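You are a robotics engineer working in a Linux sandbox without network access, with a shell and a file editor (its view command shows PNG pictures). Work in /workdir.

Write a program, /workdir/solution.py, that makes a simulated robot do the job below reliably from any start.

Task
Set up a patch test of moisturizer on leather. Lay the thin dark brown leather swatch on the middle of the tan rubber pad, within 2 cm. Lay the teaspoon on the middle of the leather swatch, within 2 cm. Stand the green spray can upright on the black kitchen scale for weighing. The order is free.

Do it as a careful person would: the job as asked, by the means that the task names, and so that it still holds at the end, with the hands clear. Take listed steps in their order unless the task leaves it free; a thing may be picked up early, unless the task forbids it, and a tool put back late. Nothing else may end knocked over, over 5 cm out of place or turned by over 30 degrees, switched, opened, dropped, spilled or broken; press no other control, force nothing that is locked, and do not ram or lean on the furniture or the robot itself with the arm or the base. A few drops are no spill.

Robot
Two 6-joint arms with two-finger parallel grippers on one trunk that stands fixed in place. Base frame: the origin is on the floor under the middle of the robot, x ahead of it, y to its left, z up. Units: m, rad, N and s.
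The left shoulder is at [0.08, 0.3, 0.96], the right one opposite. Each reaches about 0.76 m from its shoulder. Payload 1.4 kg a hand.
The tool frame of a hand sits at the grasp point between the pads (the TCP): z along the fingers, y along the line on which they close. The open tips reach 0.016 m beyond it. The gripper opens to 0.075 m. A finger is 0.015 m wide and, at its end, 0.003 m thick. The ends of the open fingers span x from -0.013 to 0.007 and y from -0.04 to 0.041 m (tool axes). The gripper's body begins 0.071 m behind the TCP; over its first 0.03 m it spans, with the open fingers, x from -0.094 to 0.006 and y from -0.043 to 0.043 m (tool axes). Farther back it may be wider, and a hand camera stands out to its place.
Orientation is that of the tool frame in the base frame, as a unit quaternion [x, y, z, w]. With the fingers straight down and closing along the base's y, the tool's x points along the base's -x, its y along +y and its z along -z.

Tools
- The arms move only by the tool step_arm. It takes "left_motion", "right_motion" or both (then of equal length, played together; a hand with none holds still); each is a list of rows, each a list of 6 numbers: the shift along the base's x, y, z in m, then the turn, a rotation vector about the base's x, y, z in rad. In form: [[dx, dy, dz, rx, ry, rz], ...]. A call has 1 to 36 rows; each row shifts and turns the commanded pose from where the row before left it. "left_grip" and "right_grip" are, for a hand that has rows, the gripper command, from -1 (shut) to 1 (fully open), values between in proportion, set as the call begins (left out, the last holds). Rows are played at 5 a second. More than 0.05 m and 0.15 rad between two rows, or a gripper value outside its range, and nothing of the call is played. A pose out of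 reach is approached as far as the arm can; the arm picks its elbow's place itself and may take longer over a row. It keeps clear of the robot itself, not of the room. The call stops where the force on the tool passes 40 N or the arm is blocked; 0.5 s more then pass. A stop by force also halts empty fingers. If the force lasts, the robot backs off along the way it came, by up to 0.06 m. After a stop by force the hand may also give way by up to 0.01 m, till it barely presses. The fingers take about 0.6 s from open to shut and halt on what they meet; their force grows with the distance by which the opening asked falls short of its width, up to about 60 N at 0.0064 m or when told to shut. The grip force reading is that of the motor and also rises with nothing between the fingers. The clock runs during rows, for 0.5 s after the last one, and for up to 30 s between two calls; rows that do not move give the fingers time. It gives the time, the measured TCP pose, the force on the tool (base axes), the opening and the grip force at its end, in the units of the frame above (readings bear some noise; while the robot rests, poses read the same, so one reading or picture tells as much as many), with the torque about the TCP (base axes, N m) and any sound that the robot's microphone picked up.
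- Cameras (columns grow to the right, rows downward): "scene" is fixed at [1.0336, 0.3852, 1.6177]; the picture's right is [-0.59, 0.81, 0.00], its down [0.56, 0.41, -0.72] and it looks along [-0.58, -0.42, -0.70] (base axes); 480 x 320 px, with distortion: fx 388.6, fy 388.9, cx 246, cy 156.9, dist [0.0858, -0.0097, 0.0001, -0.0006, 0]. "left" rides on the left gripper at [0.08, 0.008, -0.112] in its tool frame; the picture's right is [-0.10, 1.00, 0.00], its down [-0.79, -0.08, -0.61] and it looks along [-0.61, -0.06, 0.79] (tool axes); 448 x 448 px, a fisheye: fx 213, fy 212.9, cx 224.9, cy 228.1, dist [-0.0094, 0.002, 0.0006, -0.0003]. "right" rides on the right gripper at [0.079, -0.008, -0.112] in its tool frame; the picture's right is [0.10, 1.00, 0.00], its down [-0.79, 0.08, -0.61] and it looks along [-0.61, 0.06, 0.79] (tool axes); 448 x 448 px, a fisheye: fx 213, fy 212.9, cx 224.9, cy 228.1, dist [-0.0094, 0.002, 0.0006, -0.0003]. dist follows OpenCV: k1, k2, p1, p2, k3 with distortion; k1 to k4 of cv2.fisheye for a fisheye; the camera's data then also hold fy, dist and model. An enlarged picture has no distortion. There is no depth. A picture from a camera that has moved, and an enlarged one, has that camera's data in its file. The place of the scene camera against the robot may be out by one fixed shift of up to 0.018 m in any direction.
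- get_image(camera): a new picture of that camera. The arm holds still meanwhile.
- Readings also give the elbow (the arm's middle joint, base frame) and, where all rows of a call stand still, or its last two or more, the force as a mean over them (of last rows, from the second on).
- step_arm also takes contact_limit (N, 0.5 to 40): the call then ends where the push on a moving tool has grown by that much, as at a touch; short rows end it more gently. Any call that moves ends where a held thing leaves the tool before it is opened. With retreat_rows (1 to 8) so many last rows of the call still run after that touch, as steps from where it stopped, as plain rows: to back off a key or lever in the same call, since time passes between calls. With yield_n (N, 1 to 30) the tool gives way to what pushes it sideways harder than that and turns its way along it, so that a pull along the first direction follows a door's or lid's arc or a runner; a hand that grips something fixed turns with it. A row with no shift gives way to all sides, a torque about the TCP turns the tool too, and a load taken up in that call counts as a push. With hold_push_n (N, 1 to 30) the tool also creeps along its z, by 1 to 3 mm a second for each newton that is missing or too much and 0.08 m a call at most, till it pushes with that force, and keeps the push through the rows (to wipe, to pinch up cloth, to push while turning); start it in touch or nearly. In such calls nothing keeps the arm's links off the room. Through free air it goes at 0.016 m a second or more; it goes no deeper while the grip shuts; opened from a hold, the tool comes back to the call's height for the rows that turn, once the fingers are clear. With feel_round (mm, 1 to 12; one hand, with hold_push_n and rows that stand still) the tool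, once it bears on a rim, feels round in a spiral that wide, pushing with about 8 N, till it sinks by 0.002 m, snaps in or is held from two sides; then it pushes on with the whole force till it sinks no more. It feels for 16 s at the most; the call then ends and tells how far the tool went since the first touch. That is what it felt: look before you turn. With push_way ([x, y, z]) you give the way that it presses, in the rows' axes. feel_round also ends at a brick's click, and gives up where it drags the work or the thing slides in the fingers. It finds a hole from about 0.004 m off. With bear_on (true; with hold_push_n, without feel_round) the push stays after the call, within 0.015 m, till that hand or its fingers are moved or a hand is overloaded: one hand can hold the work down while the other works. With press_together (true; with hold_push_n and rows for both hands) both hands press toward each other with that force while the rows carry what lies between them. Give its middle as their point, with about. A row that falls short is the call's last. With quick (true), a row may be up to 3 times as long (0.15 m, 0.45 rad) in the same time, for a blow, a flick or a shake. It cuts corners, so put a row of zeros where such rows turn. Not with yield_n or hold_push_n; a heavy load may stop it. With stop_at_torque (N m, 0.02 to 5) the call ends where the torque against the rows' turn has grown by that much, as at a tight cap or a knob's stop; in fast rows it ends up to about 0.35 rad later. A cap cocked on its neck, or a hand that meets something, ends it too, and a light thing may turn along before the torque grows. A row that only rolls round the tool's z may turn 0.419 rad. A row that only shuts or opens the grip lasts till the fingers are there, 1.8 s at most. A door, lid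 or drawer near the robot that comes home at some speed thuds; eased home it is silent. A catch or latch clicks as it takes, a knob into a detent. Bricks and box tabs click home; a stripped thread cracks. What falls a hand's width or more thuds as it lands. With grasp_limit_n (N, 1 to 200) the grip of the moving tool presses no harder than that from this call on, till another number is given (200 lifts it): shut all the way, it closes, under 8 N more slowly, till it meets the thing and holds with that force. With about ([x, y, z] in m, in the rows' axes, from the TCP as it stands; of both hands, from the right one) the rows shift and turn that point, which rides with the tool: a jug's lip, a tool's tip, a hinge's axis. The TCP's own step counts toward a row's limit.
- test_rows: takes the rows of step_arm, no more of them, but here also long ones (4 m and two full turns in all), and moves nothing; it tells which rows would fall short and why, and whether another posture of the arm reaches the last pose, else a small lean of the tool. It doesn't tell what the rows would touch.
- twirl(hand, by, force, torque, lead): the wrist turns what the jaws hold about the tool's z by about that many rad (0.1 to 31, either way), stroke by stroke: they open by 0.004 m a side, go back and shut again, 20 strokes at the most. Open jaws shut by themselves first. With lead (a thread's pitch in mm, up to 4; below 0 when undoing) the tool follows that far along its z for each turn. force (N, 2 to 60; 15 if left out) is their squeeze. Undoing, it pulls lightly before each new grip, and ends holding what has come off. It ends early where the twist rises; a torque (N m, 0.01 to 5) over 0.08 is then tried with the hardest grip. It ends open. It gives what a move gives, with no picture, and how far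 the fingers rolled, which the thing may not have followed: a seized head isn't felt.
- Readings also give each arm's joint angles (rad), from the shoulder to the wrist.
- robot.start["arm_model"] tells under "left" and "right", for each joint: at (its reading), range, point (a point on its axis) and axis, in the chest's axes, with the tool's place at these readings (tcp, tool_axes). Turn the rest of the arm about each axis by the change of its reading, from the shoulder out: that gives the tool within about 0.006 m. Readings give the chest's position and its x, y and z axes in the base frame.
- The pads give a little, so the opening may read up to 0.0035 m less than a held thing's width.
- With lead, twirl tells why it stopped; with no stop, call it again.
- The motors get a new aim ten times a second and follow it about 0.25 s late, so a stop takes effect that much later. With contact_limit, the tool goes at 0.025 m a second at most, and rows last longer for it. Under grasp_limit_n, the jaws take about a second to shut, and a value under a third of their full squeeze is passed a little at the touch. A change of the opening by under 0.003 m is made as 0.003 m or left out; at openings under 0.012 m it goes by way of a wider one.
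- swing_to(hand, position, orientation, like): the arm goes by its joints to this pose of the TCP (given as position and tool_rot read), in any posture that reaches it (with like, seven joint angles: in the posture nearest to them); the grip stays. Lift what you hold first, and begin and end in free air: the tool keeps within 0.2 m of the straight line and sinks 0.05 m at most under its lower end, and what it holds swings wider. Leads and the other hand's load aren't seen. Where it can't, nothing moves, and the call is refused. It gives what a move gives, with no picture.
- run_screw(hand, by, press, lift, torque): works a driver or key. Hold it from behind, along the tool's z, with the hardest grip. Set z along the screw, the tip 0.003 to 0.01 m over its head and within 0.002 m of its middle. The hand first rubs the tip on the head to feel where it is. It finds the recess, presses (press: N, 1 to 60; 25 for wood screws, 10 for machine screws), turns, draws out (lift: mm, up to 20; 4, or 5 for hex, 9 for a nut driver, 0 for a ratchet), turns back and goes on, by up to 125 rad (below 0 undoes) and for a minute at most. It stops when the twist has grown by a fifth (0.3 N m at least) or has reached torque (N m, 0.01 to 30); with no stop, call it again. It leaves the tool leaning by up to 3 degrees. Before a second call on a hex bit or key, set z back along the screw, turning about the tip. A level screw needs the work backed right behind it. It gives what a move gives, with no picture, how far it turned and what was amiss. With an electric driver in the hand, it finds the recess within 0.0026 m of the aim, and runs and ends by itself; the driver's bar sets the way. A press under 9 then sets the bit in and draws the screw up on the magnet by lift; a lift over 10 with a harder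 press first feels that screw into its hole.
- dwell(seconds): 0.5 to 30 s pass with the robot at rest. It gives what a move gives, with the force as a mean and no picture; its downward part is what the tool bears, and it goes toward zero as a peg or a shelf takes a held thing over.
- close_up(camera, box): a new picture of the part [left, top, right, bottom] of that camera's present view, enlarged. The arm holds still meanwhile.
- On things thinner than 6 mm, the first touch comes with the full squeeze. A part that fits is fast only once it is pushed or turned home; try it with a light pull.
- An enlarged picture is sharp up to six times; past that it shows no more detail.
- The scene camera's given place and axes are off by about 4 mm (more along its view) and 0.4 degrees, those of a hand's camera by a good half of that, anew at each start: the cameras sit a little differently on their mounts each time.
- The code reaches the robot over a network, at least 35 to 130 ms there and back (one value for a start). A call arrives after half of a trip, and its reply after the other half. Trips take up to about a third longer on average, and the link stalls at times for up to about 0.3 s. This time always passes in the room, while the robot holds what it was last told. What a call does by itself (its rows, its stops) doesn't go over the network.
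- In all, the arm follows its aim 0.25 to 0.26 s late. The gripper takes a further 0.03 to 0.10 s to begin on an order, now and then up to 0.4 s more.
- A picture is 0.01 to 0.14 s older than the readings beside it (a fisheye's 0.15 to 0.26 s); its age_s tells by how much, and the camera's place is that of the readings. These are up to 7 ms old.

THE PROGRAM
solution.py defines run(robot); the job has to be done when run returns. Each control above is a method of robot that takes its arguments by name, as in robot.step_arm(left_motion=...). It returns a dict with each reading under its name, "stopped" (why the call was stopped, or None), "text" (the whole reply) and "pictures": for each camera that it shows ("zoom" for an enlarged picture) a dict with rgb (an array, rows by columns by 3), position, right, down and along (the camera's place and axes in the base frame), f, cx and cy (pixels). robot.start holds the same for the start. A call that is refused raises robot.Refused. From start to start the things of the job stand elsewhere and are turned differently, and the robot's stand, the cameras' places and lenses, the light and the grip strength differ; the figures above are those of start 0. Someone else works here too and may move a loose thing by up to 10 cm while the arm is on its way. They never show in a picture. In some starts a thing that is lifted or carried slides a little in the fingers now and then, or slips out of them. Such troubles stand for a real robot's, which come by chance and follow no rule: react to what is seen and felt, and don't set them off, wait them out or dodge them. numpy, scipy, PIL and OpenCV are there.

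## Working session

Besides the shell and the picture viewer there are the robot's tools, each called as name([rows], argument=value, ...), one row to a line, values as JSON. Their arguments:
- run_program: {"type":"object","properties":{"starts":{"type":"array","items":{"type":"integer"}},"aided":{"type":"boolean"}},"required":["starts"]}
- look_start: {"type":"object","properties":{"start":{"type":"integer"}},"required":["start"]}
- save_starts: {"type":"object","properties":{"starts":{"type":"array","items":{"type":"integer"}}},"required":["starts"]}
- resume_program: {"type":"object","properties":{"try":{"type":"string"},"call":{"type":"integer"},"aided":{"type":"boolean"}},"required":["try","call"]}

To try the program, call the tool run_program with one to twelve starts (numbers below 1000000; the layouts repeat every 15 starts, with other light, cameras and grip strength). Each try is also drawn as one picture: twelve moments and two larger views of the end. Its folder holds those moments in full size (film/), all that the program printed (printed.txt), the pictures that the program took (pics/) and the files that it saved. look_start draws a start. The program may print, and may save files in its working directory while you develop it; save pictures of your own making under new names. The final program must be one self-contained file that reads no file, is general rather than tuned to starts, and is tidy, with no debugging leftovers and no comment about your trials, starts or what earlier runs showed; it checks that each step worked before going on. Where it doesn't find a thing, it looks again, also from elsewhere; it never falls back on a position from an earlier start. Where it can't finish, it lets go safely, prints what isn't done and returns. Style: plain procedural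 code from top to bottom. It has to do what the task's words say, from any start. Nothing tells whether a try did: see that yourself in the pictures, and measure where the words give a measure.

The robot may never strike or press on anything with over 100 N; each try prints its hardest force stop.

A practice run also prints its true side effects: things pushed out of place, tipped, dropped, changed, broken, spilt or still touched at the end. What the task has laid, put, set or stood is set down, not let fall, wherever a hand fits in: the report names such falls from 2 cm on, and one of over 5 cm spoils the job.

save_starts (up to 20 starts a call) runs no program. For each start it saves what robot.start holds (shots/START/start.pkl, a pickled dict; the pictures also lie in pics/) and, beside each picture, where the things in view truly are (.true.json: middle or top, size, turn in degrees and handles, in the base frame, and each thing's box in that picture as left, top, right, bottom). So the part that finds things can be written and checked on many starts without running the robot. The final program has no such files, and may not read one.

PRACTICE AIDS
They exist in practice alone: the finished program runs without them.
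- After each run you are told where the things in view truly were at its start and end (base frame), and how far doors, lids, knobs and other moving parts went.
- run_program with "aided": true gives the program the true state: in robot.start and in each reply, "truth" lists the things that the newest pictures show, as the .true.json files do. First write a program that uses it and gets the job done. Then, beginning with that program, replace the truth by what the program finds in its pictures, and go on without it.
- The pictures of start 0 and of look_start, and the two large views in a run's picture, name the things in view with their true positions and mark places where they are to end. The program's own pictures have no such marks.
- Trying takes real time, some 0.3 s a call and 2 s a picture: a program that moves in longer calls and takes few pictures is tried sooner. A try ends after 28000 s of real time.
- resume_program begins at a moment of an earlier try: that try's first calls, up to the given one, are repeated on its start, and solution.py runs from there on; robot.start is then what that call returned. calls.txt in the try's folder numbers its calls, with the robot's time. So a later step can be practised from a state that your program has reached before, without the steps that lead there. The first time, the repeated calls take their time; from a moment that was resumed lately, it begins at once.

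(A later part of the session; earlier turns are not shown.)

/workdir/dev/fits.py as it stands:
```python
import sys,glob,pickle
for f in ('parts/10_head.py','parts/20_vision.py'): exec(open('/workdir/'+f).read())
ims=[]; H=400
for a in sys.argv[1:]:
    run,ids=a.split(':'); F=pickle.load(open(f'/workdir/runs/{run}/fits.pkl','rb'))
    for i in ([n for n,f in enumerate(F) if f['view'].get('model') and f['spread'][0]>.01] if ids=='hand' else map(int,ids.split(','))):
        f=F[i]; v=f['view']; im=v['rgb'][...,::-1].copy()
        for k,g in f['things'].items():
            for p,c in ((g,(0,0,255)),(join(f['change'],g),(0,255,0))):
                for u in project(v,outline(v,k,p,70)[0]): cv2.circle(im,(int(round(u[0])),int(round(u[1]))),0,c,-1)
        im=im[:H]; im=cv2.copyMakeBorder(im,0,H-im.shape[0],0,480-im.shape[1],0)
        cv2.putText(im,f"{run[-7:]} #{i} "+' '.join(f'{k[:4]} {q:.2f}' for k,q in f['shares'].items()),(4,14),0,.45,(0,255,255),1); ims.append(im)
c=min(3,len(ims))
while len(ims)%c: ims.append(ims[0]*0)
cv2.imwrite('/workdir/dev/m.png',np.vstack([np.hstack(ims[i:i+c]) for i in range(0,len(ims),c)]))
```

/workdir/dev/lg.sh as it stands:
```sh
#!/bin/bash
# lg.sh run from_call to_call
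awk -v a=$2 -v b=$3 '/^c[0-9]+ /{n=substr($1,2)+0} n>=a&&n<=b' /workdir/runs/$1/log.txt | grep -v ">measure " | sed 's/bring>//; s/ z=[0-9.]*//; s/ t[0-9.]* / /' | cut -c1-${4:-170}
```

```bash
cd /workdir; dev/lg.sh 009_start1 35 125 | grep -v "lower"
```

```text
c35 lay_swatch>move l n8 d=[-48 19 -1] p=[430 70 946] F=[2.5, -1.5, -1.5] gap=0.0241/0.1 
    TRUE swatch [0.547, 0.002, 0.927] -64.0 0 [0.926, 0.928]
c36 lay_swatch>move l n6 d=[0 3 62] p=[428 73 1002] F=[1.0, 0.5, -3.7] gap=0.0241/0.0 
c37 park>travel l n16 d=[-129 290 87] p=[300 364 1090] F=[-0.5, -1.0, -2.2] gap=0.0241/0.0 
c44 take_can>travel r n11 d=[292 3 -30] p=[595 -348 1059] F=[-0.1, -0.7, 1.5] gap=0.075/0.0 
c45 take_can>travel>move r n2 d=[1 3 -7] p=[597 -345 1054] F=[0.0, -1.1, 1.7] gap=0.075/0.0 
  fit#27 hand take_can>locate_hand scale=0.69 can=0.89 at [473 -350 977] d=[-6 -7 -4] rot=[-1.4  1.6 -1.5]
  fit#28 hand take_can>locate_hand can=0.80 at [687 -368 904] d=[-0 0 0] rot=[0.1 0.  0. ]
c47 take_can>move r n5 d=[40 -12 -29] p=[639 -345 1025] F=[-4.8, 1.2, 1.1] gap=0.075/0.1 
c48 take_can>move r n2 d=[2 -3 7] p=[642 -348 1032] F=[-4.6, 1.0, -0.5] gap=0.075/0.1 
  fit#29 hand take_can>locate_hand scale=0.69 can=0.84 at [525 -349 961] d=[1 -5 0] rot=[0.2 0.3 0.1]
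  fit#30 hand take_can>locate_hand can=0.68 at [696 -358 914] d=[-0 0 0] rot=[0.1 0.  0.1]
c50 take_can>move r n2 d=[10 -7 0] p=[652 -351 1034] F=[-4.2, 0.0, 0.6] gap=0.075/0.0 
c51 take_can>move r n6 d=[44 -2 -2] p=[694 -353 1034] F=[-5.3, 0.4, -0.5] gap=0.075/0.1 
  fit#31 hand take_can>locate_hand scale=0.49 can=0.80 at [578 -349 962] d=[1 1 0] rot=[-0.1  0.2 -0.1]
  fit#32 hand take_can>locate_hand can=0.74 at [696 -352 914] d=[-0 0 0] rot=[0.1 0.  0. ]
c53 take_can>grip r n5 d=[0 0 0] p=[693 -354 1033] F=[-5.25, 0.61, 0.34] gap=0.0508/53.1 
    TRUE can [0.683, -0.367, 1.01] 10.0 0 [0.914, 1.105]
c54 take_can>grip>move r n4 d=[0 0 40] p=[694 -354 1036] F=[-0.5, 0.7, -4.5] gap=0.0508/52.3 
    TRUE can [0.682, -0.367, 1.011] 10.0 5 [0.913, 1.109]
c55 take_can>grip>move r n4 d=[-0 -0 37] p=[692 -355 1058] F=[1.2, 0.3, -3.2] gap=0.0508/52.6 
    TRUE can [0.681, -0.368, 1.033] 9.0 3 [0.936, 1.13]
c56 take_can>grip>move r n2 d=[1 1 15] p=[695 -354 1069] F=[-0.5, 0.1, -4.4] gap=0.0508/53.2 
    TRUE can [0.684, -0.368, 1.044] 9.0 1 [0.948, 1.14]
PRINT out of the right arm's reach
c57 move r n3 d=[0 0 20] p=[697 -354 1095] F=[-1.2, -0.1, -5.0] gap=0.0508/53.3 
    TRUE can [0.687, -0.368, 1.069] 9.0 0 [0.974, 1.165]
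c58 travel r n3 d=[-3 -0 -25] p=[694 -354 1078] F=[4.1, -0.3, -1.6] gap=0.0508/52.7 
    TRUE can [0.684, -0.369, 1.053] 9.0 0 [0.957, 1.149]
PRINT out of the right arm's reach
c64 move r n3 d=[0 0 20] p=[693 -354 1089] F=[0.1, -0.2, -4.1] gap=0.0508/53.2 
    TRUE can [0.683, -0.369, 1.064] 9.0 1 [0.968, 1.16]
c65 travel r n2 d=[1 0 -20] p=[694 -353 1086] F=[3.2, 0.0, -0.1] gap=0.0508/52.6 
    TRUE can [0.684, -0.368, 1.062] 9.0 1 [0.966, 1.158]
PRINT out of the right arm's reach
c71 move r n3 d=[0 0 20] p=[694 -354 1093] F=[-3.9, 0.1, -5.6] gap=0.0508/53.0 
    TRUE can [0.684, -0.368, 1.068] 9.0 0 [0.972, 1.164]
c72 travel r n3 d=[0 0 -24] p=[694 -355 1085] F=[2.3, -0.6, 0.3] gap=0.0508/52.7 
    TRUE can [0.684, -0.367, 1.061] 9.0 1 [0.965, 1.157]
PRINT out of the right arm's reach
c78 move r n3 d=[0 0 20] p=[694 -355 1092] F=[-0.9, 0.5, -3.1] gap=0.0508/52.8 
    TRUE can [0.684, -0.367, 1.067] 9.0 0 [0.972, 1.163]
c79 travel r n3 d=[0 1 -23] p=[693 -353 1083] F=[0.1, 0.3, -1.3] gap=0.0508/52.7 
    TRUE can [0.683, -0.366, 1.059] 10.0 0 [0.963, 1.154]
    TRUE can [0.683, -0.366, 1.056] 10.0 1 [0.96, 1.152]
    TRUE can [0.684, -0.366, 1.047] 10.0 0 [0.952, 1.143]
    TRUE can [0.683, -0.366, 1.039] 10.0 0 [0.944, 1.135]
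    TRUE can [0.684, -0.366, 1.031] 10.0 0 [0.935, 1.127]
    TRUE can [0.684, -0.366, 1.023] 10.0 0 [0.927, 1.118]
    TRUE can [0.684, -0.366, 1.02] 10.0 0 [0.924, 1.115]
    TRUE can [0.683, -0.366, 1.015] 10.0 0 [0.92, 1.111]
    TRUE can [0.684, -0.366, 1.012] 10.0 1 [0.916, 1.107]
    TRUE can [0.685, -0.366, 1.01] 10.0 1 [0.914, 1.106]
    TRUE can [0.686, -0.366, 1.01] 10.0 2 [0.914, 1.107]
c96 let_go r n3 d=[0 0 0] p=[698 -354 1043] F=[-0.84, 0.18, 0.85] gap=0.0747/0.1 
    TRUE can [0.69, -0.367, 1.01] 10.0 1 [0.914, 1.106]
c97 withdraw>move r n7 d=[-65 5 19] p=[637 -348 1056] F=[4.6, -1.3, 0.5] gap=0.0747/0.0 
    TRUE can [0.689, -0.367, 1.01] 10.0 0 [0.914, 1.105]
PRINT the thing was put back
c98 park>travel r n12 d=[-332 12 31] p=[302 -336 1088] F=[0.4, 0.5, -1.8] gap=0.0747/0.0 
c106 take_can>travel r n11 d=[301 -8 -36] p=[601 -347 1065] F=[0.4, -1.2, 1.7] gap=0.0747/0.2 
c107 take_can>travel>move r n2 d=[2 3 -13] p=[604 -345 1050] F=[0.5, -0.4, 2.2] gap=0.0747/0.1 
  fit#60 hand take_can>locate_hand scale=0.72 can=0.90 at [482 -342 981] d=[-4 0 3] rot=[-1.1  1.7 -0.5]
  fit#61 hand take_can>locate_hand can=0.84 at [696 -356 911] d=[-0 0 0] rot=[0.1 0.  0. ]
c109 take_can>move r n5 d=[42 -3 -19] p=[647 -347 1029] F=[-4.7, -0.7, 0.1] gap=0.0747/0.1 
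c110 take_can>move r n2 d=[1 -1 3] p=[649 -348 1031] F=[-4.5, 0.4, -0.7] gap=0.0747/0.1 
  fit#62 hand take_can>locate_hand scale=0.67 can=0.88 at [532 -346 961] d=[1 -1 0] rot=[-0.1  0.2  0.2]
  fit#63 hand take_can>locate_hand can=0.75 at [703 -354 914] d=[-1 0 1] rot=[0.1 0.  0.1]
c112 take_can>move r n2 d=[10 -2 1] p=[657 -348 1033] F=[-4.5, 1.1, -0.7] gap=0.0747/0.0 
c113 take_can>move r n6 d=[45 -5 -1] p=[703 -352 1033] F=[-6.6, 0.4, -0.2] gap=0.0747/0.1 
  fit#64 hand take_can>locate_hand scale=0.46 can=0.78 at [586 -350 961] d=[1 -0 0] rot=[-0.2  0.1 -0.2]
  fit#65 hand take_can>locate_hand can=0.71 at [703 -354 914] d=[-0 0 0] rot=[0. 0. 0.]
c115 take_can>grip r n5 d=[0 0 0] p=[703 -351 1033] F=[-5.66, 0.42, 0.13] gap=0.0504/52.7 
    TRUE can [0.689, -0.366, 1.01] 10.0 0 [0.914, 1.105]
c116 take_can>grip>move r n4 d=[0 0 40] p=[703 -351 1036] F=[-1.2, 0.3, -4.9] gap=0.0504/53.0 
    TRUE can [0.688, -0.366, 1.011] 10.0 5 [0.913, 1.109]
c117 take_can>grip>move r n4 d=[0 0 37] p=[702 -351 1057] F=[0.8, 0.2, -4.9] gap=0.0504/52.9 
    TRUE can [0.688, -0.366, 1.031] 10.0 3 [0.934, 1.128]
c118 take_can>grip>move r n3 d=[1 0 16] p=[705 -352 1071] F=[0.0, -0.1, -4.7] gap=0.0504/53.1 
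    TRUE can [0.691, -0.368, 1.045] 9.0 1 [0.95, 1.141]
c119 stand_can>travel r n36 d=[34 243 88] p=[740 -110 1190] F=[1.4, 0.2, -0.6] gap=0.0504/52.8 
    TRUE can [0.734, -0.124, 1.165] 11.0 9 [1.066, 1.264]
c120 stand_can>travel r n6 d=[13 20 -69] p=[740 -110 1190] F=[-0.3, -1.2, -1.3] gap=0.0504/52.8  right hand out of reach, approached as far as the arm can: row 1 (row 1: 
c121 stand_can>travel>move r n8 d=[12 21 -99] p=[750 -90 1085] F=[3.3, 1.1, -0.3] gap=0.0504/52.6 
    TRUE can [0.738, -0.105, 1.058] 9.0 2 [0.961, 1.154]
  fit#67 hand stand_can>see_load can=0.74 at [746 -93 966] d=[-1 1 -0] rot=[-0.1  1.2  0. ]
  fit#68 zoom stand_can>see_load can=0.81 at [753 -91 966] d=[7 2 0] rot=[-0.1 -0.5  0. ]
c125 stand_can>move r n19 d=[18 -70 -5] p=[768 -157 1078] F=[-6.1, 0.7, -3.3] gap=0.0504/52.7 
    TRUE can [0.755, -0.171, 1.052] 48.0 4 [0.954, 1.149]
    TRUE pot [0.62, -0.278, 0.964] -140.0 5 [0.913, 1.015]
```

```bash
cd /workdir; dev/lg.sh 009_start2 1 60 | grep -v "lower" | head -50; echo; grep -n "take_spoon>grip " -A12 runs/009_start[123]/log.txt | grep -v ">measure" | cut -c11-190 | sed 's/bring>//'
```

```text
c1 park>travel l n7 d=[-4 48 46] p=[303 348 1080] F=[2.3, 0.2, 1.7] gap=0.075/0.0 
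    TRUE swatch [0.46, -0.12, 1.01] -90.0 0 [1.009, 1.011]
    TRUE pad [0.466, 0.029, 0.92] 97.0 0 [0.914, 0.926]
    TRUE spoon [0.442, 0.189, 0.921] 0.0 0 [0.914, 0.928]
    TRUE can [0.473, -0.283, 1.009] -141.0 0 [0.914, 1.105]
    TRUE scale [0.68, -0.135, 0.932] 0.0 None None
    TRUE pot [0.46, -0.12, 0.961] -90.0 0 [0.914, 1.009]
c2 park>travel r n8 d=[65 114 45] p=[303 -350 1080] F=[1.8, -0.9, 3.2] gap=0.075/0.0 
c9 take_swatch>travel l n20 d=[54 -381 -19] p=[355 -31 1062] F=[0.3, 0.9, 1.3] gap=0.0/41.5 
  fit#8 hand take_swatch>locate_hand pad=0.93 scale=0.19 swatch=0.55 can=0.88 spoon=0.57 at [211 -36 1056] d=[-7 -4 1] rot=[ 0.1  0.7 -1.7]
  fit#9 hand take_swatch>locate_hand swatch=0.43 at [459 -120 1006] d=[1 1 -1] rot=[-0.1 -0.   0.1]
c12 withdraw l n3 d=[0 0 0] p=[355 -31 1062] F=[-0.2, 0.56, 2.15] gap=0.0241/0.0 
c13 withdraw>move l n7 d=[-53 37 20] p=[304 4 1083] F=[1.9, -1.1, 0.6] gap=0.0241/0.0 
PRINT the left hand does not see the swatch where it should be
c14 park>travel l n21 d=[-2 345 -3] p=[301 352 1076] F=[-1.0, -0.5, -1.4] gap=0.0241/0.0 
c21 take_swatch>travel l n27 d=[56 -384 -16] p=[359 -29 1065] F=[0.0, -0.3, 2.0] gap=0.0/44.5 
c22 take_swatch>travel>move l n2 d=[-2 -3 -5] p=[356 -34 1059] F=[0.7, 0.4, 2.5] gap=0.0/44.4 
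  fit#18 hand take_swatch>locate_hand pad=0.95 scale=0.23 swatch=0.63 can=0.82 spoon=0.60 at [214 -39 1054] d=[-6 -6 2] rot=[ 0.2  1.  -1.3]
  fit#19 hand take_swatch>locate_hand swatch=0.35 at [459 -120 1006] d=[1 1 -1] rot=[-0.1 -0.   0.2]
c25 withdraw l n3 d=[0 0 0] p=[356 -34 1059] F=[0.12, 0.69, 2.3] gap=0.0241/0.0 
c26 withdraw>move l n7 d=[-53 38 20] p=[303 1 1079] F=[3.1, -1.9, -0.2] gap=0.0241/0.1 
PRINT the left hand does not see the swatch where it should be
c27 park>travel l n21 d=[-1 348 1] p=[301 350 1071] F=[1.1, -1.9, -1.6] gap=0.0241/0.1 
c34 take_swatch>travel l n27 d=[56 -382 -11] p=[359 -30 1069] F=[0.4, 0.6, 2.3] gap=0.0/43.9 
c35 take_swatch>travel>move l n2 d=[-2 -2 -9] p=[356 -34 1058] F=[0.1, 1.3, 3.6] gap=0.0/44.8 
  fit#28 hand take_swatch>locate_hand pad=0.91 scale=0.18 swatch=0.60 can=0.85 spoon=0.51 at [214 -39 1054] d=[-6 -5 3] rot=[ 0.3  1.1 -1.4]
  fit#29 hand take_swatch>locate_hand swatch=0.39 at [459 -121 1006] d=[1 0 -0] rot=[-0.1 -0.1  0.1]
c38 withdraw l n3 d=[0 0 0] p=[357 -33 1058] F=[-0.34, 0.33, 1.84] gap=0.0241/0.2 
c39 withdraw>move l n7 d=[-53 37 20] p=[305 2 1078] F=[3.5, -1.5, -1.1] gap=0.0241/0.0 
PRINT the left hand does not see the swatch where it should be
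c40 park>travel l n21 d=[-2 347 2] p=[301 349 1076] F=[-1.0, -1.4, -2.0] gap=0.0241/0.0 
c47 take_swatch>travel l n27 d=[56 -381 -15] p=[357 -31 1066] F=[1.4, -0.5, 2.8] gap=0.0/44.4 
c48 take_swatch>travel>move l n2 d=[-0 -2 -6] p=[357 -33 1060] F=[0.3, 0.5, 1.8] gap=0.0/44.6 
  fit#38 hand take_swatch>locate_hand pad=0.96 scale=0.21 swatch=0.60 can=0.86 spoon=0.57 at [214 -39 1054] d=[-7 -6 1] rot=[ 0.2  0.6 -1.3]
  fit#39 hand take_swatch>locate_hand swatch=0.39 at [460 -120 1006] d=[1 1 -1] rot=[-0.1 -0.   0.2]
c51 withdraw l n3 d=[0 0 0] p=[357 -33 1060] F=[0.13, 0.47, 2.23] gap=0.0241/0.1 
c52 withdraw>move l n7 d=[-53 37 20] p=[304 3 1082] F=[1.7, -0.9, -0.6] gap=0.0241/0.1 
PRINT the left hand does not see the swatch where it should be
c53 park>travel l n21 d=[-2 347 -2] p=[301 350 1074] F=[0.5, -1.3, -0.4] gap=0.0241/0.1 
c60 take_swatch>travel l n27 d=[56 -382 -14] p=[357 -31 1064] F=[2.8, -1.4, 0.9] gap=0.0/44.5 
  fit#48 hand take_swatch>locate_hand pad=0.97 scale=0.27 swatch=0.63 can=0.79 spoon=0.69 at [215 -35 1054] d=[-7 -4 -1] rot=[-0.   0.3 -1.6]
  fit#49 hand take_swatch>locate_hand swatch=0.50 at [460 -119 1006] d=[2 2 -1] rot=[-0.   0.   0.2]

tart1/log.txt:238:c161 t159.6 take_spoon>grip l n5 d=[0 0 0] p=[532 331 931] z=0.9265 F=[-0.19, 0.64, 4.97] gap=0.0049/53.4 
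tart1/log.txt-239-    TRUE spoon [0.535, 0.318, 0.921] 1.0 7 [0.912, 0.93]
tart1/log.txt-240-c162 t161.0 take_spoon>grip>move l n4 d=[0 0 40] p=[526 331 944] z=0.9403 F=[-2.9, 0.0, -3.7] gap=0.0049/52.8 
tart1/log.txt-241-    TRUE spoon [0.528, 0.317, 0.934] 1.0 8 [0.921, 0.946]
tart1/log.txt-242-c163 t162.1 take_spoon>grip>move l n3 d=[7 0 26] p=[533 331 969] z=0.9647 F=[-1.4, 0.5, -2.7] gap=0.0049/53.1 
tart1/log.txt-243-    TRUE spoon [0.535, 0.317, 0.958] 1.0 7 [0.949, 0.968]
tart1/log.txt-244-  fit#87 hand lay_spoon>see_load spoon=0.97 at [543 328 952] d=[2 -2 0] rot=[ 0.5 -1.5  0.2]
tart1/log.txt-245-c165 t168.5 lay_spoon>travel l n28 d=[14 -315 11] p=[548 17 994] z=0.9899 F=[-10.1, 8.6, -5.4] gap=0.0049/53.1 
tart1/log.txt-246-    TRUE spoon [0.551, 0.001, 0.982] 0.0 6 [0.972, 0.991]
tart1/log.txt-247-c166 t169.4 lay_spoon>travel>move l n2 d=[-1 -1 -14] p=[549 15 982] z=0.9777 F=[0.8, -0.2, 1.1] gap=0.0049/53.2 
tart1/log.txt-248-    TRUE spoon [0.552, 0.0, 0.969] 0.0 6 [0.959, 0.98]
tart1/log.txt-249-  fit#88 hand lay_spoon>locate_hand pad=0.94 scale=0.39 swatch=0.92 can=0.61 at [413 22 1011] d=[-4 0 -3] rot=[ 0.5 -1.4  0.2]
tart1/log.txt-250-  fit#89 hand lay_spoon>locate_hand swatch=0.73 at [554 15 927] d=[-1 1 1] rot=[-0.1  0.1  0.1]

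tart2/log.txt:203:c150 t175.3 take_spoon>grip l n5 d=[0 0 0] p=[440 195 931] z=0.9298 F=[0.09, -0.68, 8.48] gap=0.0053/58.2 
tart2/log.txt-204-    TRUE spoon [0.443, 0.188, 0.921] 0.0 1 [0.914, 0.929]
tart2/log.txt-205-c151 t176.7 take_spoon>grip>move l n4 d=[0 0 40] p=[437 198 952] z=0.9511 F=[-6.7, 2.3, -2.9] gap=0.0053/57.9 
tart2/log.txt-206-    TRUE spoon [0.439, 0.19, 0.941] 0.0 3 [0.932, 0.951]
tart2/log.txt-207-c152 t177.8 take_spoon>grip>move l n3 d=[3 -3 19] p=[440 196 966] z=0.9650 F=[2.0, -1.2, -0.8] gap=0.0053/57.9 
tart2/log.txt-208-    TRUE spoon [0.442, 0.19, 0.955] 0.0 2 [0.946, 0.964]
tart2/log.txt-209-  fit#96 hand lay_spoon>see_load spoon=1.00 at [448 198 948] d=[1 -0 -1] rot=[ 1.2 -1.2 -0.3]
tart2/log.txt-210-c154 t182.6 lay_spoon>travel l n20 d=[25 -157 15] p=[462 41 988] z=0.9872 F=[-5.8, 3.3, -3.2] gap=0.0053/58.2 
tart2/log.txt-211-    TRUE spoon [0.463, 0.031, 0.977] -11.0 1 [0.969, 0.985]
tart2/log.txt-212-c155 t183.6 lay_spoon>travel>move l n2 d=[3 -2 -7] p=[466 39 983] z=0.9821 F=[0.9, -0.3, 1.8] gap=0.0053/58.0 
tart2/log.txt-213-    TRUE spoon [0.467, 0.028, 0.971] -11.0 1 [0.963, 0.979]
tart2/log.txt-214-  fit#97 hand lay_spoon>locate_hand pad=0.95 scale=0.51 swatch=0.95 can=0.21 at [348 69 1047] d=[-2 1 -2] rot=[-0.6 -0.7  0.1]
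tart2/log.txt-215-  fit#98 hand lay_spoon>locate_hand swatch=0.76 at [472 39 926] d=[-1 -0 0] rot=[0.  0.  0.2]

tart3/log.txt:137:c97 t122.2 take_spoon>grip l n5 d=[0 0 0] p=[558 418 934] z=0.9322 F=[3.61, 1.01, 5.91] gap=0.0048/52.1 
tart3/log.txt-138-    TRUE spoon [0.562, 0.405, 0.921] 0.0 13 [0.911, 0.932]
tart3/log.txt-139-c98 t123.6 take_spoon>grip>move l n4 d=[0 0 40] p=[556 418 964] z=0.9617 F=[-7.0, -0.9, -2.2] gap=0.0048/52.3 
tart3/log.txt-140-    TRUE spoon [0.559, 0.404, 0.95] 0.0 13 [0.939, 0.961]
tart3/log.txt-141-c99 t124.7 take_spoon>grip>move l n2 d=[2 0 11] p=[557 418 973] z=0.9709 F=[-14.0, -3.4, -5.1] gap=0.0048/52.3 
tart3/log.txt-142-    TRUE spoon [0.561, 0.404, 0.959] 1.0 12 [0.949, 0.97]
tart3/log.txt-143-    TRUE spoon [0.561, 0.404, 0.96] 1.0 12 [0.949, 0.971]
tart3/log.txt-144-  fit#53 hand lay_spoon>see_load spoon=0.99 at [567 416 953] d=[1 -3 0] rot=[ 1.6 -1.7 -0.8]
tart3/log.txt-145-PRINT no way to lay the spoon on the swatch
tart3/log.txt-146-c101 t126.1 move l n3 d=[0 0 20] p=[558 418 994] z=0.9923 F=[-6.4, -1.3, -2.0] gap=0.0048/52.0 
tart3/log.txt-147-    TRUE spoon [0.561, 0.404, 0.981] 1.0 12 [0.97, 0.991]
tart3/log.txt-148-c102 t127.3 travel l n3 d=[-1 -0 -21] p=[556 418 959] z=0.9574 F=[8.5, 2.0, 0.9] gap=0.0048/52.2 
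tart3/log.txt-149-    TRUE spoon [0.559, 0.404, 0.945] 1.0 12 [0.931, 0.958]

tart3/log.txt:230:c161 t172.0 take_spoon>grip l n5 d=[0 0 0] p=[554 412 938] z=0.9330 F=[-0.46, -0.33, 3.58] gap=0.0048/51.7 
tart3/log.txt-231-    TRUE spoon [0.562, 0.399, 0.921] 1.0 19 [0.909, 0.933]
tart3/log.txt-232-c162 t173.4 take_spoon>grip>move l n4 d=[0 0 40] p=[551 412 967] z=0.9621 F=[-6.9, -1.8, -3.2] gap=0.0048/51.8 
tart3/log.txt-233-    TRUE spoon [0.559, 0.399, 0.95] 1.0 19 [0.937, 0.963]
tart3/log.txt-234-c163 t174.4 take_spoon>grip>move l n2 d=[3 1 11] p=[554 413 977] z=0.9719 F=[-2.5, 0.1, -1.8] gap=0.0048/52.4 
tart3/log.txt-235-    TRUE spoon [0.562, 0.399, 0.959] 1.0 19 [0.947, 0.972]
tart3/log.txt-236-  fit#89 hand lay_spoon>see_load spoon=0.99 at [562 413 952] d=[-4 -3 -1] rot=[0.3 2.8 1. ]
tart3/log.txt-237-c165 t180.4 lay_spoon>travel l n26 d=[-10 -283 11] p=[543 132 989] z=0.9842 F=[-3.4, 1.4, -1.0] gap=0.0048/52.1 
tart3/log.txt-238-    TRUE spoon [0.551, 0.122, 0.971] -11.0 15 [0.959, 0.983]
tart3/log.txt-239-  fit#90 hand lay_spoon>locate_hand pad=0.98 scale=0.29 swatch=0.98 can=0.63 at [410 156 1051] d=[-14 -6 2] rot=[-0.6 -1.   1. ]
tart3/log.txt-240-  fit#91 hand lay_spoon>locate_hand swatch=0.84 at [541 121 930] d=[0 0 -0] rot=[0.  0.  0.4]
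tart3/log.txt-241-  fit#92 hand lay_spoon>see_load spoon=0.99 at [563 133 960] d=[1 -1 -0] rot=[ 0.  -1.3 -0.2]
tart3/log.txt-242-c168 t182.6 lay_spoon>move l n4 d=[-11 -7 -12] p=[546 130 962] z=0.9622 F=[7.8, -2.6, 2.0] gap=0.0048/51.7 
```

```bash
cd /workdir; grep -h "out of reach" runs/009_start*/log.txt | sed 's/.*gap=//' | cut -c1-520 | head -8; grep -h "held thing" runs/009_start0/log.txt | head -1 | sed 's/.*gap=//'; python3 dev/fits.py 009_start2:8,9,48 009_start0:61,62,69
```

```text
0.024/0.0  left hand out of reach, approached as far as the arm can: row 7 (row 7: the arm can't take that pose from this posture; short by 0.013 m and 0.0 rad)
0.024/0.1  left hand out of reach, approached as far as the arm can: row 5 (row 5: joint 4 at its end (1 is at the shoulder); short by 0.005 m and 0.0 rad)
0.024/0.1  left hand out of reach, approached as far as the arm can: row 1 (row 1: the arm can't take that pose from this posture; short by 0.007 m and 0.0 rad)
0.024/0.2  left hand out of reach, approached as far as the arm can: row 1 (row 1: the arm can't take that pose from this posture; short by 0.007 m and 0.0 rad)
0.0504/52.8  right hand out of reach, approached as far as the arm can: row 1 (row 1: the arm is stretched; short by 0.014 m and 0.017 rad)
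0.0/46.6 stopped in row 4 (left hand): the held thing left the tool; the commanded pose is now the measured one stopped in row 4 (left hand): the held thing left the tool; the commanded pose is now the measured one
```

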